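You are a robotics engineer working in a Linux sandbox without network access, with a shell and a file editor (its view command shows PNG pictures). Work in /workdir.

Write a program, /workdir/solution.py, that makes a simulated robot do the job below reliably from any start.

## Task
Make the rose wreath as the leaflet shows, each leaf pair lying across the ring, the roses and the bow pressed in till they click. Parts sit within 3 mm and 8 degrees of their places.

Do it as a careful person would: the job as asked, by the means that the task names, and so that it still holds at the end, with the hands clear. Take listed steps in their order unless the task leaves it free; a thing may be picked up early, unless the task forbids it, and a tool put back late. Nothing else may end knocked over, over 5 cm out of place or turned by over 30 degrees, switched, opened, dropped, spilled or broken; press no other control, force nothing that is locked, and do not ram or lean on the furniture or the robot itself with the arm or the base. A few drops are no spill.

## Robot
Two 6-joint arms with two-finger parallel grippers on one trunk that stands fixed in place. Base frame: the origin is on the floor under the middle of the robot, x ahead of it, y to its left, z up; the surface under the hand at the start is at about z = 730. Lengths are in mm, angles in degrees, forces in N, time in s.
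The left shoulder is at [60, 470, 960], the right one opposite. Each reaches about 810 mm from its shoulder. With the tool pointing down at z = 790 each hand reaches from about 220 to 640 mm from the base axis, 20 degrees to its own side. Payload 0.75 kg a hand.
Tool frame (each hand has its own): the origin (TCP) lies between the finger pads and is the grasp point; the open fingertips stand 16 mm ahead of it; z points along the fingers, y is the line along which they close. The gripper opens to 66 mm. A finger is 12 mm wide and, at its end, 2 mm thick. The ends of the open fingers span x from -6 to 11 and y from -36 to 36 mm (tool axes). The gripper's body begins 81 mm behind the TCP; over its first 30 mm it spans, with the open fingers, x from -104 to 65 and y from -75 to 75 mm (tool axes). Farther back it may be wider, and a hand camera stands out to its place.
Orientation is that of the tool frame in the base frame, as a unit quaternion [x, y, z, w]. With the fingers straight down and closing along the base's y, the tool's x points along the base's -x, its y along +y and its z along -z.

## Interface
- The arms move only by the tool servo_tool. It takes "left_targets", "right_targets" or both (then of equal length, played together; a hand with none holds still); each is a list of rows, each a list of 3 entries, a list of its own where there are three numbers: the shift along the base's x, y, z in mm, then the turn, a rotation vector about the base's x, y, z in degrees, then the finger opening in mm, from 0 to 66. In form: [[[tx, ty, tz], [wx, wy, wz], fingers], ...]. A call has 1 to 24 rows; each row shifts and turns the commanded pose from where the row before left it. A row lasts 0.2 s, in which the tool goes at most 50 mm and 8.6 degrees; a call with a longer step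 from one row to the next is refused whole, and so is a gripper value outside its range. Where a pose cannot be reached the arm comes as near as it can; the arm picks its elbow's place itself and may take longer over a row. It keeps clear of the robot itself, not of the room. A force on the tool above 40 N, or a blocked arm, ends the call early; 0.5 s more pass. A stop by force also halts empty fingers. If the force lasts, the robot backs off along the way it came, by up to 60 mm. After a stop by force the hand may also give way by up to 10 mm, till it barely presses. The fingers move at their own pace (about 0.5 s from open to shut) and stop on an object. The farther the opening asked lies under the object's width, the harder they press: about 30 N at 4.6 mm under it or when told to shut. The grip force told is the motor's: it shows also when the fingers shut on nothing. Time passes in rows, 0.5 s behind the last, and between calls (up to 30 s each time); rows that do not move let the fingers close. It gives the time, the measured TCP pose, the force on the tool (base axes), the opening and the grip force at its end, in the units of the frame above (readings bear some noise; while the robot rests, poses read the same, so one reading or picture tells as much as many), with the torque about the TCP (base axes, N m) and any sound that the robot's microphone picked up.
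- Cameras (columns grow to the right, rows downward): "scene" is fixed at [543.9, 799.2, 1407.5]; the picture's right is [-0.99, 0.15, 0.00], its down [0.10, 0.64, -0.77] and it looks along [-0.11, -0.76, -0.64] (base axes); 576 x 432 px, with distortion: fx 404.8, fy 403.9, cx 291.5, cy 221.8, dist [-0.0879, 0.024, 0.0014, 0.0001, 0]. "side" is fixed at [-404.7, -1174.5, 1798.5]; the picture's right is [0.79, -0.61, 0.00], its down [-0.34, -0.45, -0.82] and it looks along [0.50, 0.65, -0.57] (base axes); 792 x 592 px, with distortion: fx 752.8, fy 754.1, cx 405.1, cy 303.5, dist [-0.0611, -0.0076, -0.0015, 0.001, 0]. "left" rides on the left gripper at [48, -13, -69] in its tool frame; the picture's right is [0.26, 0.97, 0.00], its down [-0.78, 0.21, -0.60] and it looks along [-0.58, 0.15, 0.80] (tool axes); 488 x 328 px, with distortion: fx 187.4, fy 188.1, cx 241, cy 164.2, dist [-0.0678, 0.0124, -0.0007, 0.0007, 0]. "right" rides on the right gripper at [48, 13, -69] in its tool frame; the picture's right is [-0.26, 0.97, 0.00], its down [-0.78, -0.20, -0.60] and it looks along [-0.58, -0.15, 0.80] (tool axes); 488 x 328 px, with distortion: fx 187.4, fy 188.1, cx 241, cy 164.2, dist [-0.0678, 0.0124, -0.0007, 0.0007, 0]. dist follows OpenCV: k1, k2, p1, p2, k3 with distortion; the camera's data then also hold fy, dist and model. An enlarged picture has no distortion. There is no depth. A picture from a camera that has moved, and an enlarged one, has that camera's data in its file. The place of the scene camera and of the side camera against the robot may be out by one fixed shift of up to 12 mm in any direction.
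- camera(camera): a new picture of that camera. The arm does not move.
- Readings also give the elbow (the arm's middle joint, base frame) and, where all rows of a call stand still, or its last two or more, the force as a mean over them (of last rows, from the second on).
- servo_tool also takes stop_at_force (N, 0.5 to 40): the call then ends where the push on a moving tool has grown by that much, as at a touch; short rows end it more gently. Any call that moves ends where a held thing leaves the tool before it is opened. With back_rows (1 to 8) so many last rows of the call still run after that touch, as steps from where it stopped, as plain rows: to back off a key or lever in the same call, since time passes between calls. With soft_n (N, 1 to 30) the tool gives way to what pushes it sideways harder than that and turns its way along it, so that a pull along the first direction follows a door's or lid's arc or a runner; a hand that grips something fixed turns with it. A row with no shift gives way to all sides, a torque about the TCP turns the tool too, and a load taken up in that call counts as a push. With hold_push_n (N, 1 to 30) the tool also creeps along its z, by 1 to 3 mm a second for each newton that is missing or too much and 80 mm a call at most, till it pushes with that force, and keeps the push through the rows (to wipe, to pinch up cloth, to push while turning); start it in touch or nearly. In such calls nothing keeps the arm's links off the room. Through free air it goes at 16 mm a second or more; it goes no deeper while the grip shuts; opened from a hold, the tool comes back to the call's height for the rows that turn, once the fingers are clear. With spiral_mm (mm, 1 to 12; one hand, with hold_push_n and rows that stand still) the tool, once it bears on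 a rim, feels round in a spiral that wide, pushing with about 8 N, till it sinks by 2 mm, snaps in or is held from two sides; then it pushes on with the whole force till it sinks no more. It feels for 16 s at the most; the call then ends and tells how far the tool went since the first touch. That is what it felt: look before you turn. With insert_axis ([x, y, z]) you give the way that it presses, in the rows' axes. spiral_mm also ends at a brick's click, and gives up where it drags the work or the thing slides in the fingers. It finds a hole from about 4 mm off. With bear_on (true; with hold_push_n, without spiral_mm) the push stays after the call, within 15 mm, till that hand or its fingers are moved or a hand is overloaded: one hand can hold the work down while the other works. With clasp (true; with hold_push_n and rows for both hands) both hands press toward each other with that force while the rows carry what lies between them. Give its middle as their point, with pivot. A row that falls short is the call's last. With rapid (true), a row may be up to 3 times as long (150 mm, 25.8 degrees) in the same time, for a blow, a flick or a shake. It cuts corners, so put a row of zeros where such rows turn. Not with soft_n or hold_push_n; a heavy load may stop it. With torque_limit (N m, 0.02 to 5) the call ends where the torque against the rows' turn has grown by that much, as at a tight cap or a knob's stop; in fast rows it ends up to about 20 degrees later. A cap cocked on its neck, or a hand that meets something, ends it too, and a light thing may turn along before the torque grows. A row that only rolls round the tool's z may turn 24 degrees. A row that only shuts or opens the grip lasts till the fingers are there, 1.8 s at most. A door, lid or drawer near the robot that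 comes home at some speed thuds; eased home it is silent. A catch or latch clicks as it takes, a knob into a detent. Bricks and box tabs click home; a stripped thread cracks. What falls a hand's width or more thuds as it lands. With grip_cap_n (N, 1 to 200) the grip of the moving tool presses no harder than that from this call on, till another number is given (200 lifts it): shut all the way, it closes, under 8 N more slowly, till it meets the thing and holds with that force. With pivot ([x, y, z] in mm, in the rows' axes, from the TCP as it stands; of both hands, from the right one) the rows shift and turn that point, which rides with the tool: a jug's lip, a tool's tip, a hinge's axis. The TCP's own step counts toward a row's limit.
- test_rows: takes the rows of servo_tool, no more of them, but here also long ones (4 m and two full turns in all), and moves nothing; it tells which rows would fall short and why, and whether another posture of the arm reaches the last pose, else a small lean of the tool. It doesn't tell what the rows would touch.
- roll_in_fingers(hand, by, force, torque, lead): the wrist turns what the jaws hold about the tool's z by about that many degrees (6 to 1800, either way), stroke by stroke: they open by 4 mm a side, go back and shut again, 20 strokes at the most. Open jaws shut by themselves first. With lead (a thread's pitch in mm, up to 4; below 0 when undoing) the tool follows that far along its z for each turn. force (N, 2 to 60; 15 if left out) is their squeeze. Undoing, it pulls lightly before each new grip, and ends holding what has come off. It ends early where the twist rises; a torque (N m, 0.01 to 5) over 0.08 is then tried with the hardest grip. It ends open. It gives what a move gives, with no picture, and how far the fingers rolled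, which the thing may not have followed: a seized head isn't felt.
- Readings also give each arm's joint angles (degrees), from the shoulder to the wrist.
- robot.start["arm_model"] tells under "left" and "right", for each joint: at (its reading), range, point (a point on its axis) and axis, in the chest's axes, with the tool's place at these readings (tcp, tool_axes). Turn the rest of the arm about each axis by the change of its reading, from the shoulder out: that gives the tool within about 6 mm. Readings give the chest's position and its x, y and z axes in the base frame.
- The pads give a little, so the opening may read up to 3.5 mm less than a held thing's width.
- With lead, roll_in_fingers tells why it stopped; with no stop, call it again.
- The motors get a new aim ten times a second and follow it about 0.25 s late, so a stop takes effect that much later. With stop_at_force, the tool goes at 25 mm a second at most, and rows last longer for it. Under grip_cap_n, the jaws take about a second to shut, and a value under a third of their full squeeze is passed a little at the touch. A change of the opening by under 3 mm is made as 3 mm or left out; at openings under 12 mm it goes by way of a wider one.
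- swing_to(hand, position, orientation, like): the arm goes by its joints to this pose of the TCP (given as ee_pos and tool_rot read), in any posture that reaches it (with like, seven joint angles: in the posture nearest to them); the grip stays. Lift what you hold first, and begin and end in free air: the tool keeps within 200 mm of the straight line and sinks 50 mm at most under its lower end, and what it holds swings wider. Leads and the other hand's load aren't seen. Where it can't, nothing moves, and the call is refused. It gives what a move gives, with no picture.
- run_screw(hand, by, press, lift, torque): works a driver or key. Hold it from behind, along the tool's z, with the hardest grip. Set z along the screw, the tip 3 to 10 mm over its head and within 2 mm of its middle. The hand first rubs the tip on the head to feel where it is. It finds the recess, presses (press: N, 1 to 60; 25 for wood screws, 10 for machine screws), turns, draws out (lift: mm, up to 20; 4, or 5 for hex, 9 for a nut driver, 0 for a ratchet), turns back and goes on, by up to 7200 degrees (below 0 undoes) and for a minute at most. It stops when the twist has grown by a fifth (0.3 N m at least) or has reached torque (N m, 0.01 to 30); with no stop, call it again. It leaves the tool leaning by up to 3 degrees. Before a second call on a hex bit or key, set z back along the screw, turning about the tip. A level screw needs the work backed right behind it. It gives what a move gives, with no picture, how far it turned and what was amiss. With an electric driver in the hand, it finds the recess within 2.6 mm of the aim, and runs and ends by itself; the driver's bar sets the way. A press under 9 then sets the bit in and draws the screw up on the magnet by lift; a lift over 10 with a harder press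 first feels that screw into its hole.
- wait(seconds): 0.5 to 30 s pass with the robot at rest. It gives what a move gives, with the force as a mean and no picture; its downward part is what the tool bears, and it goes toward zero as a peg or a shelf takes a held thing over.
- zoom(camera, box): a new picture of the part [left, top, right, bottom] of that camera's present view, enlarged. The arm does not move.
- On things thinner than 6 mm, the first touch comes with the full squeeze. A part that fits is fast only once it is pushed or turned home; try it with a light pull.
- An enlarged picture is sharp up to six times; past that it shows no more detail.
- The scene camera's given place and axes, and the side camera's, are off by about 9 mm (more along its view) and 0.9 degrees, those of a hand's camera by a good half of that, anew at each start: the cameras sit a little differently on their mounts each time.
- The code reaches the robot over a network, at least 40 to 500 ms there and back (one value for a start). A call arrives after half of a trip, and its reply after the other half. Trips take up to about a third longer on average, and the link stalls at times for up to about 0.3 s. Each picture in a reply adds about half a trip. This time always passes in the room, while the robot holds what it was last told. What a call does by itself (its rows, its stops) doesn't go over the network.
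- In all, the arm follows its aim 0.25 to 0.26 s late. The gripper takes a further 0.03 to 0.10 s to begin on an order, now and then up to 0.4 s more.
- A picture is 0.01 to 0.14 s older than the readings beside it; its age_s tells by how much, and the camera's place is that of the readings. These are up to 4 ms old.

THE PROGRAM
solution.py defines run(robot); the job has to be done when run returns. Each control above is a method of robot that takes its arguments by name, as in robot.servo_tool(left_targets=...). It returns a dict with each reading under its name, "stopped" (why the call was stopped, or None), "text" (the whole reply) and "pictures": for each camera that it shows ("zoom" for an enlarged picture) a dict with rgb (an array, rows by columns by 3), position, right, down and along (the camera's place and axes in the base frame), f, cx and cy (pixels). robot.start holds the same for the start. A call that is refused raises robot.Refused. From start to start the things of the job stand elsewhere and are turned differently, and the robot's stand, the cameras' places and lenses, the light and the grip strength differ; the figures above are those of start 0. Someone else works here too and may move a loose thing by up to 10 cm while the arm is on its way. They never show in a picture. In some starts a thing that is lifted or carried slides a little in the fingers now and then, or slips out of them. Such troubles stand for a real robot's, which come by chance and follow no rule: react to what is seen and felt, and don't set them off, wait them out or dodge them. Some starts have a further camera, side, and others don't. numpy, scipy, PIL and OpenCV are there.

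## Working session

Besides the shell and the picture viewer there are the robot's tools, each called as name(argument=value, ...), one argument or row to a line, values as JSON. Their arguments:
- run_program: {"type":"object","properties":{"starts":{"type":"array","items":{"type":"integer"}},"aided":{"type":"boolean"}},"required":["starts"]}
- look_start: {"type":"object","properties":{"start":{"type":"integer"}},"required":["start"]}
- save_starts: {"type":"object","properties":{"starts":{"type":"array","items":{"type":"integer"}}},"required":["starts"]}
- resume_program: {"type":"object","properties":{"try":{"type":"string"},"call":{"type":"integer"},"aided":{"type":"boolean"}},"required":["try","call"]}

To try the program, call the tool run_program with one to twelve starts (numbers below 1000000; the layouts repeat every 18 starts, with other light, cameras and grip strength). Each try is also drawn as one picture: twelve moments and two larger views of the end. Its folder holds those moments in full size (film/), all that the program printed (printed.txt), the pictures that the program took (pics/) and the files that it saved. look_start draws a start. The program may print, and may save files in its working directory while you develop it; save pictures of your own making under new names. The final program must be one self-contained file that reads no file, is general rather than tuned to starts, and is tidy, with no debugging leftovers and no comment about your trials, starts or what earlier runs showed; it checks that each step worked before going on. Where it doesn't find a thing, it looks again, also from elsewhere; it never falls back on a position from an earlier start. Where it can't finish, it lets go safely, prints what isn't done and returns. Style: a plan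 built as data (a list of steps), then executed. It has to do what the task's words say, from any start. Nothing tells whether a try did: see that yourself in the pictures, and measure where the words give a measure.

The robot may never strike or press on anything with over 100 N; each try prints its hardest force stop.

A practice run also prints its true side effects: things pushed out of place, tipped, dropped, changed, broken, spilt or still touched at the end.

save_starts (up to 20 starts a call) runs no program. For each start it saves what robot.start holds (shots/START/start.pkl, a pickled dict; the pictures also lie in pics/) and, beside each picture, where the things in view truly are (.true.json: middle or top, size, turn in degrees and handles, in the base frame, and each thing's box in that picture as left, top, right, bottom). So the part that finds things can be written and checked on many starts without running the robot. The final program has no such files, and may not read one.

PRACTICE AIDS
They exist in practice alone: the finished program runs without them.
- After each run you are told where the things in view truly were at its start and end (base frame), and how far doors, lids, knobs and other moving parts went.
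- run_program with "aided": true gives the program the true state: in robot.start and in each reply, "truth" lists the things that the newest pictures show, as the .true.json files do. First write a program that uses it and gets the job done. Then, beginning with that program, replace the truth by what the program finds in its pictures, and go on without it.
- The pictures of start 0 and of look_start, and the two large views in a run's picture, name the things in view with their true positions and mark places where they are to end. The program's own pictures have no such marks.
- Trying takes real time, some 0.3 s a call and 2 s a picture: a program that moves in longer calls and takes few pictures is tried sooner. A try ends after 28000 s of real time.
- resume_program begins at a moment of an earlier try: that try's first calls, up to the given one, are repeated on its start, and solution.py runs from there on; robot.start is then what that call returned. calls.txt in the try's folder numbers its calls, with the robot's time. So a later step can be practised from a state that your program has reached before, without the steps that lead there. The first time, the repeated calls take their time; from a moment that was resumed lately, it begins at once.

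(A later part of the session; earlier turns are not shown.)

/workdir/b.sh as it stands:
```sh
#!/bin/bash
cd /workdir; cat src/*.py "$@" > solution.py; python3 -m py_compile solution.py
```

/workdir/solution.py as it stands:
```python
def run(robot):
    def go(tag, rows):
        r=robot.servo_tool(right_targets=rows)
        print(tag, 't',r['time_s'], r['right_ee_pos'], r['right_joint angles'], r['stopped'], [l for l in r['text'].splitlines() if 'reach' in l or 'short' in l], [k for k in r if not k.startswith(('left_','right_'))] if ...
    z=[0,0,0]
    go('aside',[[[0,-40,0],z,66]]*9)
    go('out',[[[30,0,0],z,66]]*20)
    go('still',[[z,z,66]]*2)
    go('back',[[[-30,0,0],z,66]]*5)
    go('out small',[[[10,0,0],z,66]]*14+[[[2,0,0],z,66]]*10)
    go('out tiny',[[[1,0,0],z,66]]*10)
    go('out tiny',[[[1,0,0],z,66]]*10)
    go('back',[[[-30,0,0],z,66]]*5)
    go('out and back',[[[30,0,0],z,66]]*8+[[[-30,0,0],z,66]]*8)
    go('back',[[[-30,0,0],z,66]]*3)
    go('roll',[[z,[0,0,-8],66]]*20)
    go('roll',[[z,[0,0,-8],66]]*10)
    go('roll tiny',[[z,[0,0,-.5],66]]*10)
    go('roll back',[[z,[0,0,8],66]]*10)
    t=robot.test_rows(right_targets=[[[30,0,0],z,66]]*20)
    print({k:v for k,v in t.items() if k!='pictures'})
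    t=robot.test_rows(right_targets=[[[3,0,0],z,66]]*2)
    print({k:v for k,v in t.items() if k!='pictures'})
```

```bash
cd /workdir && ./b.sh dev/spy.py dev/trace.py && awk 'length>120{print FILENAME": "FNR}' src/*.py
```

```text
(no output)
```

run_program(
  starts=[1019,1022,1026,1028,75,77],
  aided=true,
)

```text
start 1019: the program ran to its end; ended at 1494 s after 913 calls; force stops 0; side effects: none; picture: runs/051_start1019/film.png
truly, at the start (base frame, mm): leaf pair middle [286.0, -242.0, 752.0], turned 161.0 degrees; leaf pair middle [361.0, -175.0, 755.0], turned -90.0 degrees; leaf pair middle [565.0, -202.0, 752.0], turned 17.0 degrees; leaf pair middle [529.0, -275.0, 752.0], turned 32.0 degrees; leaf pair middle [303.0, -322.0, 752.0], turned 67.0 degrees; leaf pair middle [361.0, -290.0, 755.0], turned -90.0 degrees; leaf pair middle [433.0, -326.0, 752.0], turned 174.0 degrees; ribbon bow middle [349.0, 234.0, 753.0], turned -88.0 degrees; pink rose middle [376.0, 496.0, 750.0], turned 165.0 degrees; red rose middle [399.0, 404.0, 759.0], turned -90.0 degrees; pink rose middle [542.0, 426.0, 756.0], turned -156.0 degrees; pink rose middle [314.0, 324.0, 759.0], turned -90.0 degrees; red rose middle [514.0, 500.0, 750.0], turned 28.0 degrees; pink rose middle [484.0, 324.0, 759.0], turned -90.0 degrees; wreath ring middle [433.0, 50.0, 744.0], turned -90.0 degrees; wreath project board middle [414.0, 50.0, 741.0], turned -90.0 degrees
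truly, at the end (base frame, mm): leaf pair middle [519.0, 51.0, 755.0], turned -3.0 degrees; leaf pair middle [482.0, -27.0, 755.0], turned -52.0 degrees; leaf pair middle [330.0, 95.0, 755.0], turned -26.0 degrees; leaf pair middle [330.0, 8.0, 755.0], turned 25.0 degrees; leaf pair middle [398.0, 148.0, 755.0], turned -77.0 degrees; leaf pair middle [397.0, -46.0, 755.0], turned -103.0 degrees; leaf pair middle [483.0, 129.0, 755.0], turned 51.0 degrees; ribbon bow middle [306.0, 52.0, 757.0], turned -89.0 degrees; pink rose middle [358.0, 129.0, 759.0], turned -91.0 degrees; red rose middle [442.0, -47.0, 759.0], turned -54.0 degrees; pink rose middle [358.0, -27.0, 759.0], turned -3.0 degrees; pink rose middle [510.0, 95.0, 759.0], turned 38.0 degrees; red rose middle [442.0, 149.0, 759.0], turned 147.0 degrees; pink rose middle [510.0, 8.0, 759.0], turned 26.0 degrees

start 1022: the program ran to its end; ended at 2372 s after 1452 calls; force stops 0; side effects: none; picture: runs/051_start1022/film.png
truly, at the start (base frame, mm): leaf pair middle [362.0, -158.0, 744.0], turned -111.0 degrees; leaf pair middle [461.0, -175.0, 755.0], turned -90.0 degrees; leaf pair middle [391.0, -341.0, 752.0], turned -124.0 degrees; leaf pair middle [649.0, -243.0, 752.0], turned 115.0 degrees; leaf pair middle [573.0, -281.0, 752.0], turned 62.0 degrees; leaf pair middle [461.0, -290.0, 755.0], turned -90.0 degrees; leaf pair middle [505.0, -389.0, 746.0], turned -6.0 degrees; ribbon bow middle [538.0, 240.0, 747.0], turned -134.0 degrees; pink rose middle [414.0, 404.0, 759.0], turned -90.0 degrees; red rose middle [579.0, 496.0, 750.0], turned -45.0 degrees; pink rose middle [644.0, 385.0, 756.0], turned -64.0 degrees; pink rose middle [414.0, 324.0, 759.0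], turned -90.0 degrees; red rose middle [556.0, 369.0, 756.0], turned -89.0 degrees; pink rose middle [481.0, 499.0, 750.0], turned 31.0 degrees; wreath ring middle [533.0, 50.0, 744.0], turned -90.0 degrees; wreath project board middle [514.0, 50.0, 741.0], turned -90.0 degrees
truly, at the end (base frame, mm): leaf pair middle [499.0, -47.0, 755.0], turned 80.0 degrees; leaf pair middle [583.0, -27.0, 755.0], turned -50.0 degrees; leaf pair middle [497.0, 148.0, 755.0], turned -78.0 degrees; leaf pair middle [429.0, 93.0, 755.0], turned 156.0 degrees; leaf pair middle [431.0, 7.0, 755.0], turned 31.0 degrees; leaf pair middle [582.0, 130.0, 755.0], turned 49.0 degrees; leaf pair middle [620.0, 52.0, 755.0], turned -3.0 degrees; ribbon bow middle [406.0, 50.0, 757.0], turned -90.0 degrees; pink rose middle [459.0, -27.0, 759.0], turned 3.0 degrees; red rose middle [541.0, 149.0, 759.0], turned 36.0 degrees; pink rose middle [610.0, 8.0, 759.0], turned -160.0 degrees; pink rose middle [610.0, 95.0, 759.0], turned -46.0 degrees; red rose middle [544.0, -46.0, 759.0], turned -6.0 degrees; pink rose middle [456.0, 129.0, 759.0], turned 128.0 degrees

start 1026: the program ran to its end; ended at 1582 s after 1005 calls; force stops 0; side effects: none; picture: runs/051_start1026/film.png
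truly, at the start (base frame, mm): leaf pair middle [381.0, -189.0, 745.0], turned 33.0 degrees; leaf pair middle [593.0, -223.0, 752.0], turned 122.0 degrees; leaf pair middle [473.0, -225.0, 755.0], turned -90.0 degrees; leaf pair middle [535.0, -225.0, 755.0], turned -90.0 degrees; leaf pair middle [378.0, -376.0, 752.0], turned 96.0 degrees; leaf pair middle [496.0, -418.0, 746.0], turned -13.0 degrees; leaf pair middle [548.0, -360.0, 752.0], turned 12.0 degrees; ribbon bow middle [541.0, 198.0, 747.0], turned 152.0 degrees; pink rose middle [364.0, 354.0, 759.0], turned -90.0 degrees; red rose middle [578.0, 372.0, 756.0], turned -16.0 degrees; pink rose middle [499.0, 443.0, 750.0], turned -116.0 degrees; pink rose middle [364.0, 274.0, 759.0], turned -90.0 degrees; red rose middle [401.0, 448.0, 750.0], turned 36.0 degrees; pink rose middle [578.0, 275.0, 756.0], turned 130.0 degrees; wreath ring middle [483.0, 0.0, 744.0], turned -90.0 degrees; wreath project board middle [464.0, 0.0, 741.0], turned -90.0 degrees
truly, at the end (base frame, mm): leaf pair middle [531.0, -78.0, 755.0], turned -49.0 degrees; leaf pair middle [447.0, -99.0, 755.0], turned -101.0 degrees; leaf pair middle [568.0, 1.0, 755.0], turned -176.0 degrees; leaf pair middle [444.0, 96.0, 755.0], turned -73.0 degrees; leaf pair middle [378.0, -46.0, 755.0], turned 29.0 degrees; leaf pair middle [529.0, 78.0, 755.0], turned -129.0 degrees; leaf pair middle [377.0, 41.0, 755.0], turned -26.0 degrees; ribbon bow middle [354.0, -2.0, 757.0], turned -89.0 degrees; pink rose middle [405.0, 77.0, 759.0], turned 5.0 degrees; red rose middle [488.0, 98.0, 759.0], turned 91.0 degrees; pink rose middle [558.0, -43.0, 759.0], turned -161.0 degrees; pink rose middle [557.0, 45.0, 759.0], turned 48.0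 degrees; red rose middle [492.0, -97.0, 759.0], turned 88.0 degrees; pink rose middle [406.0, -80.0, 759.0], turned 134.0 degrees

start 1028: the program ran to its end; ended at 1985 s after 1174 calls; force stops 0; side effects: none; picture: runs/051_start1028/film.png
truly, at the start (base frame, mm): leaf pair middle [364.0, -293.0, 752.0], turned 84.0 degrees; leaf pair middle [461.0, -275.0, 755.0], turned -90.0 degrees; leaf pair middle [523.0, -275.0, 755.0], turned -90.0 degrees; leaf pair middle [619.0, -284.0, 752.0], turned -114.0 degrees; leaf pair middle [399.0, -390.0, 755.0], turned -90.0 degrees; leaf pair middle [436.0, -490.0, 746.0], turned -116.0 degrees; leaf pair middle [585.0, -415.0, 752.0], turned -58.0 degrees; ribbon bow middle [458.0, 132.0, 747.0], turned 44.0 degrees; pink rose middle [638.0, 391.0, 750.0], turned 140.0 degrees; red rose middle [404.0, 368.0, 750.0], turned 72.0 degrees; pink rose middle [499.0, 367.0, 750.0], turned -38.0 degrees; pink rose middle [422.0, 264.0, 756.0], turned 165.0 degrees; red rose middle [499.0, 224.0, 759.0], turned -90.0 degrees; pink rose middle [627.0, 276.0, 756.0], turned 60.0 degrees; wreath project board middle [514.0, -50.0, 741.0], turned -90.0 degrees; wreath ring middle [533.0, -50.0, 744.0], turned -90.0 degrees
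truly, at the end (base frame, mm): leaf pair middle [494.0, -148.0, 755.0], turned 74.0 degrees; leaf pair middle [579.0, -132.0, 755.0], turned 128.0 degrees; leaf pair middle [501.0, 46.0, 755.0], turned -81.0 degrees; leaf pair middle [432.0, -5.0, 755.0], turned -28.0 degrees; leaf pair middle [428.0, -92.0, 755.0], turned -156.0 degrees; leaf pair middle [620.0, -55.0, 755.0], turned -1.0 degrees; leaf pair middle [584.0, 25.0, 755.0], turned -131.0 degrees; ribbon bow middle [406.0, -48.0, 757.0], turned -89.0 degrees; pink rose middle [611.0, -11.0, 759.0], turned 129.0 degrees; red rose middle [545.0, 44.0, 759.0], turned -90.0 degrees; pink rose middle [461.0, 29.0, 759.0], turned 21.0 degrees; pink rose middle [455.0, -128.0, 759.0], turned 5.0 degrees; red rose middle [539.0, -150.0, 759.0], turned -57.0 degrees; pink rose middle [608.0, -99.0, 759.0], turned -140.0 degrees

start 75: the program ran to its end; ended at 1828 s after 1005 calls; force stops 0; side effects: none; picture: runs/051_start75/film.png
truly, at the start (base frame, mm): leaf pair middle [309.0, -333.0, 743.0], turned 79.0 degrees; leaf pair middle [411.0, -225.0, 755.0], turned -90.0 degrees; leaf pair middle [381.0, -449.0, 746.0], turned 63.0 degrees; leaf pair middle [561.0, -278.0, 752.0], turned 78.0 degrees; leaf pair middle [349.0, -340.0, 755.0], turned -90.0 degrees; leaf pair middle [411.0, -340.0, 755.0], turned -90.0 degrees; leaf pair middle [465.0, -419.0, 746.0], turned 79.0 degrees; ribbon bow middle [350.0, 200.0, 756.0], turned -90.0 degrees; pink rose middle [415.0, 394.0, 756.0], turned -36.0 degrees; red rose middle [585.0, 356.0, 756.0], turned -163.0 degrees; pink rose middle [585.0, 442.0, 750.0], turned -31.0 degrees; pink rose middle [485.0, 433.0, 750.0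], turned 177.0 degrees; red rose middle [449.0, 274.0, 759.0], turned -90.0 degrees; pink rose middle [588.0, 272.0, 756.0], turned -147.0 degrees; wreath ring middle [483.0, 0.0, 744.0], turned -90.0 degrees; wreath project board middle [464.0, 0.0, 741.0], turned -90.0 degrees
truly, at the end (base frame, mm): leaf pair middle [377.0, 43.0, 755.0], turned 154.0 degrees; leaf pair middle [531.0, -77.0, 755.0], turned 129.0 degrees; leaf pair middle [378.0, -43.0, 755.0], turned 29.0 degrees; leaf pair middle [529.0, 79.0, 755.0], turned -129.0 degrees; leaf pair middle [568.0, 1.0, 755.0], turned -178.0 degrees; leaf pair middle [446.0, -98.0, 755.0], turned 78.0 degrees; leaf pair middle [445.0, 97.0, 755.0], turned 101.0 degrees; ribbon bow middle [353.0, -1.0, 757.0], turned -89.0 degrees; pink rose middle [406.0, -78.0, 759.0], turned -13.0 degrees; red rose middle [490.0, -96.0, 759.0], turned 88.0 degrees; pink rose middle [558.0, -42.0, 759.0], turned -11.0 degrees; pink rose middle [405.0, 78.0, 759.0], turned -24.0 degrees; red rose middle [489.0, 99.0, 759.0], turned 20.0 degrees; pink rose middle [557.0, 45.0, 759.0], turned 118.0 degrees

start 77: the program ran to its end; ended at 1703 s after 975 calls; force stops 0; side effects: none; picture: runs/051_start77/film.png
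truly, at the start (base frame, mm): leaf pair middle [277.0, -111.0, 752.0], turned 102.0 degrees; leaf pair middle [454.0, -151.0, 749.0], turned 66.0 degrees; leaf pair middle [538.0, -203.0, 752.0], turned 169.0 degrees; leaf pair middle [519.0, -126.0, 752.0], turned -126.0 degrees; leaf pair middle [341.0, -344.0, 746.0], turned -173.0 degrees; leaf pair middle [320.0, -265.0, 752.0], turned -143.0 degrees; leaf pair middle [481.0, -283.0, 752.0], turned -22.0 degrees; ribbon bow middle [431.0, 274.0, 747.0], turned 67.0 degrees; pink rose middle [314.0, 454.0, 759.0], turned -90.0 degrees; red rose middle [340.0, 545.0, 750.0], turned 138.0 degrees; pink rose middle [448.0, 520.0, 750.0], turned 131.0 degrees; pink rose middle [314.0, 374.0, 759.0], turned -90.0 degrees; red rose middle [399.0, 375.0, 759.0], turned -90.0 degrees; pink rose middle [484.0, 375.0, 759.0], turned -90.0 degrees; wreath ring middle [433.0, 100.0, 744.0], turned -90.0 degrees; wreath project board middle [414.0, 100.0, 741.0], turned -90.0 degrees
truly, at the end (base frame, mm): leaf pair middle [484.0, 178.0, 755.0], turned 51.0 degrees; leaf pair middle [482.0, 23.0, 755.0], turned 128.0 degrees; leaf pair middle [330.0, 58.0, 755.0], turned -156.0 degrees; leaf pair middle [331.0, 145.0, 755.0], turned -28.0 degrees; leaf pair middle [520.0, 101.0, 755.0], turned -1.0 degrees; leaf pair middle [397.0, 4.0, 755.0], turned 76.0 degrees; leaf pair middle [399.0, 199.0, 755.0], turned 103.0 degrees; ribbon bow middle [306.0, 102.0, 757.0], turned -91.0 degrees; pink rose middle [357.0, 24.0, 759.0], turned 86.0 degrees; red rose middle [443.0, 198.0, 759.0], turned -152.0 degrees; pink rose middle [359.0, 180.0, 759.0], turned 4.0 degrees; pink rose middle [512.0, 144.0, 759.0], turned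 -19.0 degrees; red rose middle [443.0, 4.0, 759.0], turned 17.0 degrees; pink rose middle [511.0, 57.0, 759.0], turned -6.0 degrees; wreath project board middle [415.0, 99.0, 741.0], turned -90.0 degrees; wreath ring middle [434.0, 101.0, 744.0], turned -90.0 degrees
```

```bash
cd /workdir; for d in runs/051_*; do echo "== $d"; grep -E "setback|out of reach|REALIGN|DETOUR|no eyelet|stopped:|not done|is made|END|Traceback" $d/log.txt | grep -v "heard" | cut -c1-260; done
```

```text
== runs/051_start1019
  setback: the leaf pair sits too far askew in the fingers
the wreath is made
END calls 913 robot time 1494.3 real 830 cpu 75
== runs/051_start1022
  setback: there is no leaf pair where one was expected
  setback: the leaf pair got away from the closing fingers
  setback: there is no leaf pair where one was expected
  setback: the left hand stays 5 mm off its aim
  setback: there is no pink rose where one was expected
  #885 REALIGN left [  0.6  -1.9   2.  -12.2  -0.9  12.5] sag [ 0.3 -1.4  1.6 -4.4 -2.   4.2] q [ -46.3   58.    69.5  -46.9   16.4 -120.3]
  #923 REALIGN left [ -0.6   1.8   3.6  10.9  -5.7 -12.3] sag [-0.1 -2.1  5.5  0.7 -6.5 -0.4] q [ -4.6  20.9 112.4  21.4  31.4 -51.4]
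  setback: the red rose got away from the closing fingers
the wreath is made
END calls 1452 robot time 2371.8 real 1336 cpu 171
== runs/051_start1026
  setback: the leaf pair got away from the closing fingers
  #420 REALIGN right [  46.4    8.8  -16.3  -21.7  -28.6 -153.2] sag [-0.2 -0.1 -1.6 -0.5  0.9 -0.1] q [ 7.8 50.5 62.9  5.8 81.9  8.9]
  setback: the right arm did not get there: stopped in row 4 (right hand): the held thing left the tool; the commanded pose is now the measured one
  setback: the pink rose got away from the closing fingers
the wreath is made
END calls 1005 robot time 1581.9 real 901 cpu 89
== runs/051_start1028
  #309 REALIGN right [ 0.6 -5.7 10.3 -0.4 -7.  -1. ] sag [ 0.3 -0.9 -0.6 -1.   0.3  0.7] q [  56.6   77.9    8.6    9.    87.  -113.4]
  setback: there is no leaf pair where one was expected
  #498 REALIGN right [ -2.1   3.1   0.2   9.9   1.4 -11.4] sag [-2.3  0.3  1.7  1.6 -2.8 -1.6] q [ 19.7   3.9 139.   66.6  18.5 -99.8]
  setback: the left hand stays 6 mm off its aim
   # 571 stopped: stopped in row 6 (left hand): the held thing left the tool; the commanded pose is now the measured one | 
  #571 REALIGN left [ 0.1  0.7 -1.4  0.3  0.1 -0.2] sag [-0.7 -0.4 -0.4  1.9 -0.5 -1.4] q [-43.1  61.1  51.3 -17.8  53.8  17.8]
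  setback: the pink rose could not be brought to its place: stopped in row 6 (left hand): the held thing left the tool; the commanded pose is now the measured one
  #600 REALIGN left [ 0.1 -4.6 10.2 -1.  -6.6 -1.9] sag [ 0.8  0.9  2.1 -0.3 -2.   0.8] q [-52.7  66.   15.2  13.5  88.3 -54.4]
  #843 REALIGN left [  0.3  -1.2   1.6  24.3  -2.8 -23.6] sag [ 0.5 -1.   1.5  2.1 -4.4 -1.4] q [-44.1  58.1  72.6  60.5   9.8 101.8]
  setback: the stem of the red rose does not find the hole
  #965 REALIGN left [  0.5  -4.1  10.1  -0.4 -10.2   0.5] sag [ 3.2 -1.3  5.  -1.4 -6.5  4.3] q [-21.6  47.9  41.2   0.1  82.7 -24.8]
the wreath is made
END calls 1174 robot time 1985.2 real 1154 cpu 100
== runs/051_start75
  #104 move stopped right out of reach
  setback: the leaf pair could not be brought to its place: out of reach
  #193 move stopped right out of reach
  setback: the leaf pair could not be brought to its place: out of reach
  #281 move stopped right out of reach
  setback: the leaf pair could not be brought to its place: out of reach
  #377 move stopped right out of reach
the wreath is made
END calls 1005 robot time 1828.4 real 967 cpu 87
== runs/051_start77
  setback: the pink rose is no longer where it was set
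the wreath is made
END calls 975 robot time 1702.7 real 965 cpu 73
```

```bash
cd /workdir && grep -n -B14 -A3 "move stopped" runs/051_start75/log.txt | cut -c1-230 | head -120
```

```text
7-  #78 survey [('leaf', [339.0, -334.0], 1.39), ('leaf', [385.0, -441.0], 0.88), ('leaf', [412.0, -219.0], 0.88), ('leaf', [414.0, -334.0], 0.87), ('leaf', [469.0, -412.0], 0.95), ('leaf', [563.0, -271.0], 0.89), ('pink', [411.0,
8-  #83 recognise 0.94 tip [ 411.2 -220.3  738.5] c [ 410.9 -220.3  755. ] yaw 90.6 tilt 1.0 TRUE leaf [ 409.5 -219.4  755. ] yaw -90.0 tilt 0
9-  #83 route 3.79 right hole 0 spin -150 pitch -35 h 25.5 roll 0 picklean 35 margins 30 5 [567.5   6.7 739. ] tilt 0 w 13  
10-  #86 settle 3.0 calls 1 [0.3 0.  0.1]
11-  #87 refine 0.93 d [-0.5 -0.2 -0.4] tip [ 410.5 -220.4  738.1] c [ 410.4 -220.5  754.6] yaw 90.6 tilt 0.6 TRUE leaf [ 409.5 -219.4  755. ] yaw -90.0 tilt 0
12-  #88 settle 2.0 calls 1 [ 0.3 -1.3 -0.3]
13-  #91 settle 1.5 calls 3 [-0.8 -1.1 -0.5]
14-  #95 sight f 0.86 0.86 g 6.5 sq -0.00 dheld [-0.1 -0.  -1.3] [-0.4 -0.1 -0.6] off [0. 0. 0.] tip [ 409.8 -220.6  794.2] c [ 409.7 -220.7  810.7] yaw 91.0 tilt 0.6 TRUE leaf [ 408.5 -219.4  812. ] yaw -90.0 tilt 0
15-  #99 sight f 0.81 g 6.8 sq -0.02 dheld [-2.5 -1.1  0.8] [-2.3 -3.9  6. ] off [0. 0. 0.] tip [564.3   7.  787.6] c [565.5   7.2 804.1] yaw -5.5 tilt 4.4 TRUE leaf [566.5   5.6 806. ] yaw 170.0 tilt 1
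16-  #100 bring 11 rel [-1.6 -1.7 12.9]
17-  #100 lookout [-122.6  277.4  134.2] margin 27
18-  #102 eyelet moved [ 2.2 -3.1  0. ]
19-  #103 eyelet moved [-0.1 -0.1  0. ]
20-  #104 sight f 0.82 g 6.8 sq 0.00 dheld [1.  0.2 0.4] [-1.9  3.5  1.5] off [ 1.3 -0.5  2.9] rel [-1.3  1.3 16.9] rot [ 2.  -3.3 -2.6] F [ 6.1  6.7 -3. ] [566.5   3.6 784. ] yaw 175.0 tilt 4
21:  #104 move stopped right out of reach
22-  setback: the leaf pair could not be brought to its place: out of reach
23-  #113 TOPPLED g 6.8
24-  #118 track [0. 0. 0.] 0.6
--
39-  #162 bring 6 rel [-0.8 -1.9  4.4]
40-  #163 bring -4.5 rel [-0.4 -0.9 -4.8]
41-  #165 sight f 0.77 g 6.1 sq -0.01 dheld [ 0.2 -0.  -0.3] [ 0.1  0.5 -0.3] off [0.6 0.9 0.7] rel [-1.1 -0.2 -4. ] rot [-1.3  1.7  0.9] F [-4.6 -5.   2.3] [530.5 -73.4 764. ] yaw 129.0 tilt 1
42-  #166 twist 0.0 sink 5.5 [532.3 -71.2 742.6] F [-4.3 -4.1  0. ]
43-  #170 refine 0.91 d [0.1 0.7 1.1] tip [532.  -71.6 739.4] c [532.  -71.7 755.9] yaw 129.6 tilt 0.1 TRUE leaf [531.5 -71.4 755. ] yaw 129.0 tilt 0
44-set leaf pair 2 of 7
45-  #177 recognise 0.95 tip [ 561.6 -272.3  735.2] c [ 561.4 -272.3  751.7] yaw 78.4 tilt 0.7 TRUE leaf [ 559.5 -272.4  752. ] yaw 78.0 tilt 0
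46-  #177 route 3.70 right hole 0 spin -150 pitch -35 h 25.5 roll 0 picklean 35 margins 13 5 [567.5   6.7 739. ] tilt 0 w 13  
47-  #180 settle 3.0 calls 1 [ 0.8 -0.6  1. ]
48-  #181 refine 0.93 d [-0.1 -0.2 -0.2] tip [ 561.5 -272.4  735. ] c [ 561.3 -272.5  751.5] yaw 78.0 tilt 0.7 TRUE leaf [ 559.5 -272.4  752. ] yaw 78.0 tilt 0
49-  #182 settle 2.0 calls 1 [-0.5 -0.9 -0.4]
50-  #184 settle 1.5 calls 2 [ 0.2  0.9 -0.5]
51-  #188 sight f 0.84 0.84 g 6.1 sq -0.01 dheld [-0.5  2.4  0.2] [-2.8 -1.4  1.6] off [0. 0. 0.] tip [ 560.7 -271.3  787.7] c [ 560.2 -271.   804.2] yaw 75.6 tilt 1.8 TRUE leaf [ 558.5 -271.4  806. ] yaw 74.0 tilt 1
52-  #193 sight f 0.76 g 6.1 sq -0.05 dheld [-2.8  0.1 -0.2] [-4.3 -4.5  6.1] off [0. 0. 0.] tip [564.3   6.4 788.5] c [565.4   7.  804.9] yaw -6.8 tilt 4.3 TRUE leaf [565.5   6.6 807. ] yaw -13.0 tilt 2
53:  #193 move stopped right out of reach
54-  setback: the leaf pair could not be brought to its place: out of reach
55-  #199 TOPPLED g 6.1
56-  #205 track [0. 0. 0.] 0.6
--
75-set leaf pair 3 of 7
76-  #262 recognise 0.93 tip [ 411.8 -335.8  738.1] c [ 411.5 -335.6  754.6] yaw 90.3 tilt 1.0 TRUE leaf [ 409.5 -334.4  755. ] yaw -90.0 tilt 0
77-  #262 route 3.81 right hole 0 spin -150 pitch -35 h 25.5 roll 0 picklean 34 margins 33 5 [567.5   6.7 739. ] tilt 0 w 13  
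78-  #265 settle 3.0 calls 1 [ 0.3 -0.2  0.7]
79-  #266 refine 0.93 d [-0.5 -0.4  0. ] tip [ 411.2 -336.1  738.2] c [ 411.  -336.   754.7] yaw 90.7 tilt 0.7 TRUE leaf [ 409.5 -334.4  755. ] yaw -90.0 tilt 0
80-  #267 settle 2.0 calls 1 [ 0.5  0.  -0.5]
81-  #268 settle 1.5 calls 1 [ 0.4 -0.2 -0.6]
82-  #272 sight f 0.85 0.86 g 6.5 sq 0.01 dheld [-0.  -0.6  0.5] [-0.1  0.2 -0.5] off [0. 0. 0.] tip [ 409.6 -336.   793.9] c [ 409.5 -336.   810.4] yaw 91.1 tilt 0.6 TRUE leaf [ 407.5 -335.4  811. ] yaw -90.0 tilt 0
83-  #276 sight f 0.80 g 6.8 sq -0.01 dheld [-4.  -1.1  0.4] [-2.4 -3.8  6.2] off [0. 0. 0.] tip [562.    8.  788.3] c [563.2   8.  804.8] yaw -5.9 tilt 4.2 TRUE leaf [563.5   6.6 807. ] yaw 170.0 tilt 1
84-  #277 bring 11 rel [-3.6 -2.7  5.8]
85-  #277 lookout [-46.6 299.7 134.2] margin 29
86-  #279 eyelet moved [ 2.2 -2.6  0. ]
87-  #280 eyelet moved [ 0.2 -0.3  0. ]
88-  #281 sight f 0.68 g 6.8 sq 0.01 dheld [ 1.1  0.4 -0.6] [-2.5  2.8  1.4] off [ 1.5 -1.5  2.8] rel [-3.6 -2.3  8.9] rot [ 0.5 -2.5 -2.8] F [1.5 2.2 1.1] [564.5   1.6 776. ] yaw 176.0 tilt 3
89:  #281 move stopped right out of reach
90-  setback: the leaf pair could not be brought to its place: out of reach
91-  #290 TOPPLED g 6.8
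92-  #295 track [0. 0. 0.] 0.6
--
116-  #356 refine 0.93 d [-0.3 -0.3  0.1] tip [ 349.  -336.3  738.6] c [ 349.  -336.3  755.1] yaw 90.7 tilt 0.2 TRUE leaf [ 347.5 -334.4  755. ] yaw -90.0 tilt 0
117-  #357 settle 2.0 calls 1 [ 0.   1.3 -0.4]
118-  #358 settle 1.5 calls 1 [ 0.2 -0.6 -0.3]
119-  #362 sight f 0.70 0.71 g 6.5 sq -0.00 dheld [-0.4 -0.7  0.3] [-0.3 -0.1 -0.1] off [0. 0. 0.] tip [ 348.2 -336.6  795.3] c [ 348.1 -336.5  811.8] yaw 91.0 tilt 0.3 TRUE leaf [ 346.5 -335.4  813. ] yaw -90.0 tilt 0
120-  #366 sight f 0.86 g 6.5 sq -0.01 dheld [-0.4  0.  -0.1] [ 0.1 -0.7 -0.2] off [0. 0. 0.] tip [567.    7.8 789.4] c [567.1   7.9 805.9] yaw 0.8 tilt 0.6 TRUE leaf [567.5   6.6 806. ] yaw 180.0 tilt 0
121-  #367 bring 11 rel [-0.4 -0.6 11.8]
122-  #367 lookout [-46.6 299.7 134.2] margin 29
123-  #369 eyelet moved [ 2.3 -2.3  0. ]
124-  #370 eyelet moved [-0.  -0.2  0. ]
125-  #371 sight f 0.77 g 6.5 sq -0.00 dheld [ 0.1  0.2 -0.3] [-0.5 -0.   0. ] off [ 1.6 -0.3  1.4] rel [-1.5  0.9 12.1] rot [-0.6  0.6 -0. ] F [1.1 0.5 1.2] [567.5   4.6 779. ] yaw 180.0 tilt 1
126-  #372 bring -4.5 rel [ 0.2  1.2 -2.2]
127-  #374 sight f 0.79 g 6.5 sq -0.01 dheld [ 0.2 -0.1  0.6] [-1.6  0.7  2.9] off [ 1.1 -0.6  1.9] rel [-0.1  1.7 -2.1] rot [ 0.4 -0.1 -3.3] F [-1.9 -2.2  1.3] [568.5   5.6 765. ] yaw 176.0 tilt 1
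128-  #375 bring -7.5 rel [-0.5  0.8 -7.6]
129-  #377 sight f 0.73 g 6.8 sq 0.01 dheld [-0.6 -0.7  0.6] [-2.1  0.2  4. ] off [ 1.9 -0.6  2.3] rel [-0.7  1.8 -7.7] rot [ 1.1  0.  -7.6] F [-0.4  0.3  1.8] [568.5   4.6 759. ] yaw 171.0 tilt 1
130:  #377 move stopped right out of reach
131-  #377 twist 7.6 sink 1.8 [569.    6.  744.3] F [-0.4  0.3  1.8]
132-  #381 refine 0.92 d [-0.7  1.   1.8] tip [567.4   5.8 738.4] c [567.2   5.8 754.9] yaw -9.1 tilt 0.6 TRUE leaf [567.5   4.6 755. ] yaw 170.0 tilt 0
133-  #387 settle 3.0 calls 1 [-0.7  2.   0.9]
```

```bash
cd /workdir && grep -n -B7 "setback" runs/051_start1022/log.txt | cut -c1-250
```

```text
2-find the ring
3-  #10 ring [506.  50. 752.] off [-13.  -0.   0.]
4-calibrate the right arm
5-calibrate the left arm
6-set leaf pair 1 of 7
7-  #75 survey [('leaf', [348.0, -158.0], 0.47), ('leaf', [384.0, -342.0], 0.94), ('leaf', [455.0, -288.0], 0.99), ('leaf', [454.0, -175.0], 1.0), ('leaf', [499.0, -384.0], 1.15), ('leaf', [522.0, 237.0], 0.76), ('leaf', [567.0, -277.0], 0.99), ('lea
8-  #81 recognise 0.14 tip [495.2 232.1 753.9] c [505.6 221.5 761.2] yaw 138.0 tilt 64.0 TRUE ribb [525. 240. 747.] yaw -134.0 tilt 22
9:  setback: there is no leaf pair where one was expected
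--
172-  #421 PUTDOWN [372.6 -71.7 736. ] tilt 0
173-  #429 recognise 0.93 tip [371.4 -70.2 735.7] c [371.4 -70.3 752.2] yaw -0.2 tilt 0.5 TRUE leaf [370. -69. 752.] yaw 179.0 tilt 0
174-  #429 route 4.49 left hole 0 spin -30 pitch 44 h 25.5 roll 0 picklean 44 margins 16 6 [606.   51.3 739. ] tilt 0 w 13  
175-  #433 settle 3.0 calls 1 [-1.6  0.6 -1.8]
176-  #434 refine 0.91 d [ 0.2 -0.8  0. ] tip [371.6 -71.1 735.7] c [371.6 -71.2 752.2] yaw -0.3 tilt 0.4 TRUE leaf [370. -69. 752.] yaw 179.0 tilt 0
177-  #438 settle 2.0 calls 4 [ 0.1  0.7 -0.2]
178-  #442 settle 1.5 calls 4 [0.  0.1 0.3]
179:  setback: the leaf pair got away from the closing fingers
--
210-  #535 sight f 0.85 g 6.5 sq 0.02 dheld [-0.2 -0.   0.2] [-0.1 -0.5  0.4] off [-0.3  0.4  0.7] rel [-0.6 -0.8 11. ] rot [ 0.7  0.6 -1.1] F [-4.   2.   1.4] [484. 147. 779.] yaw -78.0 tilt 1
211-  #536 bring -4.5 rel [-2.7 -0.3 -7. ]
212-  #538 sight f 0.77 g 6.5 sq 0.02 dheld [ 0.  -0.  -0.1] [ 0.1 -0.  -0. ] off [-0.2  0.2  0.6] rel [-2.6 -0.2 -5.1] rot [ 0.7  0.9 -1.1] F [-2.7  0.9  1.4] [482. 148. 763.] yaw -78.0 tilt 1
213-  #539 twist 0.0 sink 4.4 [479.5 147.5 741.2] F [-0.9  0.   2.2]
214-  #543 refine 0.88 d [-1.7 -0.1  0.4] tip [481.  147.7 738.9] c [480.9 147.7 755.4] yaw -77.0 tilt 0.4 TRUE leaf [483. 148. 755.] yaw -78.0 tilt 0
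215-set leaf pair 7 of 7
216-  #551 recognise 0.13 tip [554.8 235.4 777.6] c [545.2 247.  770.8] yaw -95.8 tilt 114.5 TRUE ribb [525. 240. 747.] yaw -134.0 tilt 22
217:  setback: there is no leaf pair where one was expected
--
333-  #754 bring 6 rel [-0.1  1.2  5. ]
334-  #755 bring -4.5 rel [-0.7  0.9 -6.6]
335-  #757 sight f 0.81 g 42.2 sq -0.02 dheld [-0.   0.2 -0.1] [-0.4 -0.3 -0.1] off [1.7 0.7 0.7] rel [-2.  -0.1 -5.3] rot [0.4 0.1 0.8] F [-5.5  2.9  2.8] [597.  94. 766.] yaw -48.0 tilt 1
336-  #758 twist 0.0 sink 4.2 [595.4  95.7 741. ] F [-1.1  1.1  1.5]
337-  #762 refine 0.89 d [-1.9 -0.1  1.6] tip [594.5  95.3 739.9] c [594.3  96.4 759.4] yaw 100.1 tilt 0.8 TRUE pink [597.  94. 760.] yaw -47.0 tilt 0
338-  #771 settle 3.0 calls 8 [-0.3 -0.4 -0.8]
339-  #772 refine 0.80 d [0.7 0.7 0.2] tip [595.5  95.7 740.1] c [595.1  96.9 759.5] yaw 99.4 tilt 1.6 TRUE pink [597.  94. 760.] yaw -47.0 tilt 0
340:  setback: the left hand stays 5 mm off its aim
--
352-   # 816 stopped:  | heard: snap
353-  #816   bear 20 at [597.1  97.7 776.3] aim [595.3  90. ] F [ 3.7 -1.8 18.5] 
354-  #817   bear 0 at [599.4  94.4 776.9] aim [597.   95.4] F [ 2.5 -2.7  0.1] 
355-  #819 PRESS True left lean 34 TRUE pink [597.  93. 759.] yaw -46.0 tilt 0
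356-  #820 refine 0.85 d [ 0.2 -0.6 -0.8] tip [595.4  95.  739. ] c [596.2  95.8 758.5] yaw 28.3 tilt 1.3 TRUE pink [597.  93. 759.] yaw -46.0 tilt 0
357-set pink rose 2 of 4
358-  #826 recognise 0.00 tip [654.5 370.5 800.8] c [668.2 359.  793.3] yaw -40.0 tilt 115.0 TRUE pink [613. 296. 754.] yaw 2.0 tilt 166
359:  setback: there is no pink rose where one was expected
--
532-set red rose 1 of 2
533-  #1175 recognise 0.89 tip [539.3 371.2 736. ] c [539.7 371.8 755.5] yaw 58.1 tilt 0.2 TRUE red  [543. 369. 756.] yaw -90.0 tilt 0
534-  #1175 route 0.18 left hole 3 spin -144 pitch 10 h 27.0 roll 0 picklean 10 margins 23 15 [527.2 148.1 739. ] tilt 0 w 44  
535-  #1178 settle 3.0 calls 1 [ 0.1 -0.3 -0.9]
536-  #1179 refine 0.85 d [ 0.4 -0.1 -0.2] tip [539.5 371.  735.8] c [540.  371.7 755.2] yaw 58.6 tilt 0.4 TRUE red  [543. 369. 756.] yaw -90.0 tilt 0
537-  #1181 settle 2.0 calls 2 [ 1.  -0.3  0.8]
538-  #1185 settle 1.5 calls 4 [-0.2 -0.5 -1.2]
539:  setback: the red rose got away from the closing fingers
```

```bash
cd /workdir && grep -n -B6 "setback" runs/051_start1028/log.txt | cut -c1-250; grep -n -B5 "setback" runs/051_start1026/log.txt runs/051_start1019/log.txt runs/051_start77/log.txt -h | cut -c1-250
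```

```text
170-  #368 bring -7.5 rel [-1.3  0.4 -7.9]
171-  #370 sight f 0.70 g 6.0 sq -0.02 dheld [ 0.1 -0.1 -0.1] [ 0.3 -0.   0.1] off [0.4 1.2 1. ] rel [-2.  -0.2 -6.3] rot [-1.1  0.6 -1.4] F [-6.1  5.7  1.2] [571.8  25.4 762. ] yaw -129.0 tilt 1
172-  #371 twist 0.0 sink 3.2 [570.6  26.6 745. ] F [0.3 0.6 1.5]
173-  #375 refine 0.87 d [-2.2 -1.1  0.7] tip [570.2  25.3 738.7] c [570.   25.4 755.2] yaw 51.7 tilt 0.7 TRUE leaf [571.8  24.4 755. ] yaw -129.0 tilt 0
174-set leaf pair 7 of 7
175-  #382 recognise 0.00 tip [ 588.5 -355.7  771.1] c [ 601.5 -363.1  778.1] yaw 60.0 tilt 65.0 TRUE leaf [ 425.8 -491.6  746. ] yaw -116.0 tilt 0
176:  setback: there is no leaf pair where one was expected
--
257-set pink rose 2 of 4
258-  #517 recognise 0.91 tip [613.1 274.6 735.5] c [613.5 275.2 755. ] yaw 62.6 tilt 0.2 TRUE pink [616.8 274.4 756. ] yaw 60.0 tilt 0
259-  #517 route 0.47 left hole 5 spin -72 pitch 17 h 27.0 roll 0 picklean 17 margins 16 18 [446.8  25.7 739. ] tilt 0 w 44  
260-  #520 settle 3.0 calls 1 [-1.9  0.2 -2.2]
261-  #521 refine 0.87 d [-0.8  0.3  0.7] tip [612.  274.7 736.2] c [612.6 275.5 755.6] yaw 61.9 tilt 0.7 TRUE pink [616.8 274.4 756. ] yaw 60.0 tilt 0
262-  #522 settle 2.0 calls 1 [-0.4  0.6 -0.9]
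263:  setback: the left hand stays 6 mm off its aim
--
271-  #563 settle 1.5 calls 3 [-0.2 -0.5  1.1]
272-  #567 sight f 0.86 0.87 g 30.8 sq 0.03 dheld [ 1.1  0.1 -1.3] [-0.5  0.2  0.8] off [0. 0. 0.] tip [612.9 274.6 791.7] c [613.4 275.2 811.2] yaw 61.4 tilt 0.3 TRUE pink [617.8 273.4 811. ] yaw 60.0 tilt 1
273-  #570 sight f 0.84 g 29.6 sq 0.01 dheld [ 0.3  4.  -0.4] [-8.  -0.1  3. ] off [0. 0. 0.] tip [449.6  26.7 788.6] c [447.6  26.1 808. ] yaw 48.0 tilt 8.3 TRUE pink [449.8  26.4 808. ] yaw 45.0 tilt 12
274-   # 571 stopped: stopped in row 6 (left hand): the held thing left the tool; the commanded pose is now the measured one | 
275-  #571 REALIGN left [ 0.1  0.7 -1.4  0.3  0.1 -0.2] sag [-0.7 -0.4 -0.4  1.9 -0.5 -1.4] q [-43.1  61.1  51.3 -17.8  53.8  17.8]
276-  #571 move stopped left stopped in row 6 (left hand): the held thing left the tool; the commanded pose is now the measured o
277:  setback: the pink rose could not be brought to its place: stopped in row 6 (left hand): the held thing left the tool; the commanded pose is now the measured one
--
493-  #928 eyelet moved [ 0. -0.  0.]
494-  #929 sight f 0.82 g 42.8 sq -0.01 dheld [ 0.  -0.2  0.1] [0.  0.2 0.3] off [10.2  6.1 -2.4] rel [1.6 1.  9.2] rot [-0.7 -0.9 -0.9] F [ 3.6 -3.9 -4.2] [528.8  42.4 783. ] yaw -33.0 tilt 2
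495-  #930 bring 6 rel [-0.6  1.2  3.8]
496-  #931 bring -4.5 rel [-1.9 -3.3  2.1]
497-  #933 sight f 0.78 g 42.8 sq -0.02 dheld [ 0.  -0.  -0.1] [ 0.2 -0.2 -0.1] off [10.3  5.6 -2.6] rel [-2.5 -3.2  3.5] rot [-1.  -0.8 -1.4] F [-5.4  3.2 12.3] [523.8  38.4 778. ] yaw -34.0 tilt 2
498-  #934 bring 7 rel [-1.5 -2.   7.2]
499:  setback: the stem of the red rose does not find the hole
109-  #248 route 1.57 right hole 6 spin -255 pitch -14 h 27.5 roll 0 picklean 14 margins 17 14 [369.3  49.4 739. ] tilt 0 w 13  
110-  #251 settle 3.0 calls 1 [-0.2 -1.3 -0.6]
111-  #252 refine 0.92 d [ 0.2 -0.2  0.7] tip [ 587.8 -214.8  736.2] c [ 587.6 -214.8  752.7] yaw 122.8 tilt 0.8 TRUE leaf [ 584.1 -215.5  752. ] yaw 122.0 tilt 0
112-  #253 settle 2.0 calls 1 [-1.2 -0.1 -0.5]
113-  #255 settle 1.5 calls 2 [-0.2  0.4 -0.8]
114:  setback: the leaf pair got away from the closing fingers
--
193-  #414 settle 1.5 calls 1 [0.1 0.6 0.4]
194-  #418 sight f 0.85 0.85 g 6.5 sq 0.02 dheld [1.2 0.7 1.3] [ 0.1  0.5 -2.1] off [0. 0. 0.] tip [ 491.8 -410.2  785.6] c [ 491.9 -410.4  802.1] yaw -9.4 tilt 0.8 TRUE leaf [ 486.1 -409.5  803. ] yaw -11.0 tilt 0
195-   # 420 stopped: stopped in row 4 (right hand): the held thing left the tool; the commanded pose is now the measured one | heard: thud
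196-  #420 REALIGN right [  46.4    8.8  -16.3  -21.7  -28.6 -153.2] sag [-0.2 -0.1 -1.6 -0.5  0.9 -0.1] q [ 7.8 50.5 62.9  5.8 81.9  8.9]
197-  #420 move stopped right stopped in row 4 (right hand): the held thing left the tool; the commanded pose is now the measured 
198:  setback: the right arm did not get there: stopped in row 4 (right hand): the held thing left the tool; the commanded pose is now the measured one
--
359-  #699 route 5.35 left hole 13 spin -144 pitch 44 h 27.0 roll 0 picklean 43 margins 15 3 [550.6 -34.  739. ] tilt 0 w 44  
360-  #702 settle 3.0 calls 1 [1.  2.4 0.1]
361-  #703 refine 0.79 d [ 0.4 -0.7  0.4] tip [482.6 452.2 728.8] c [483.2 452.4 748.3] yaw 31.3 tilt 0.7 TRUE pink [490.1 450.5 750. ] yaw -116.0 tilt 0
362-  #704 settle 2.0 calls 1 [0.6 0.7 0.7]
363-  #705 settle 1.5 calls 1 [-0.3  0.   0.2]
364:  setback: the pink rose got away from the closing fingers
--
10-  #86 settle 3.0 calls 1 [-2.2  0.6  0.6]
11-  #87 refine 0.93 d [ 0.2 -0.6 -0.2] tip [ 349.1 -181.3  739. ] c [ 349.3 -181.3  755.5] yaw 90.4 tilt 0.8 TRUE leaf [ 347.5 -180.5  755. ] yaw -90.0 tilt 0
12-  #88 settle 2.0 calls 1 [-0.3 -1.8  0.4]
13-  #89 settle 1.5 calls 1 [-0.6 -0.3 -0.7]
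14-  #93 sight f 0.80 0.81 g 6.7 sq 0.03 dheld [1.2 0.9 1.2] [ 6.2  2.6 -8.6] off [0. 0. 0.] tip [ 350.1 -183.4  795.5] c [ 349.9 -182.8  811.9] yaw 101.0 tilt 2.4 TRUE leaf [ 347.5 -181.5  812. ] yaw -77.0 tilt 2
15:  setback: the leaf pair sits too far askew in the fingers
--
348-  #693 sight f 0.74 g 33.8 sq -0.21 dheld [-0.5 -0.3  0.3] [ 0.9 -1.1  0.7] off [0.7 3.1 0.1] rel [ 0.7 -3.5 -3.9] rot [ 1.6 -0.1  1.1] F [-8.7 10.3 20.3] [372.9 173.5 767. ] yaw -135.0 tilt 2
349-  #694 twist 0.0 sink 5.6 [375.4 175.8 746.7] F [-6.5  7.5 16.8]
350-  #698 refine 0.40 d [-3.1 -8.7  2.1] tip [370.6 168.9 741. ] c [369.3 168.7 760.4] yaw 154.1 tilt 2.3 TRUE pink [373.9 171.5 765. ] yaw -134.0 tilt 24
351-  #704 settle 3.0 calls 1 [ 1.  -0.5  0. ]
352-  #705 refine 0.32 d [ 7.  -0.6 -1.2] tip [377.5 169.2 739.9] c [376.3 168.4 759.3] yaw 151.9 tilt 3.9 TRUE pink [373.9 171.5 765. ] yaw -134.0 tilt 24
353:  setback: the pink rose is no longer where it was set
```

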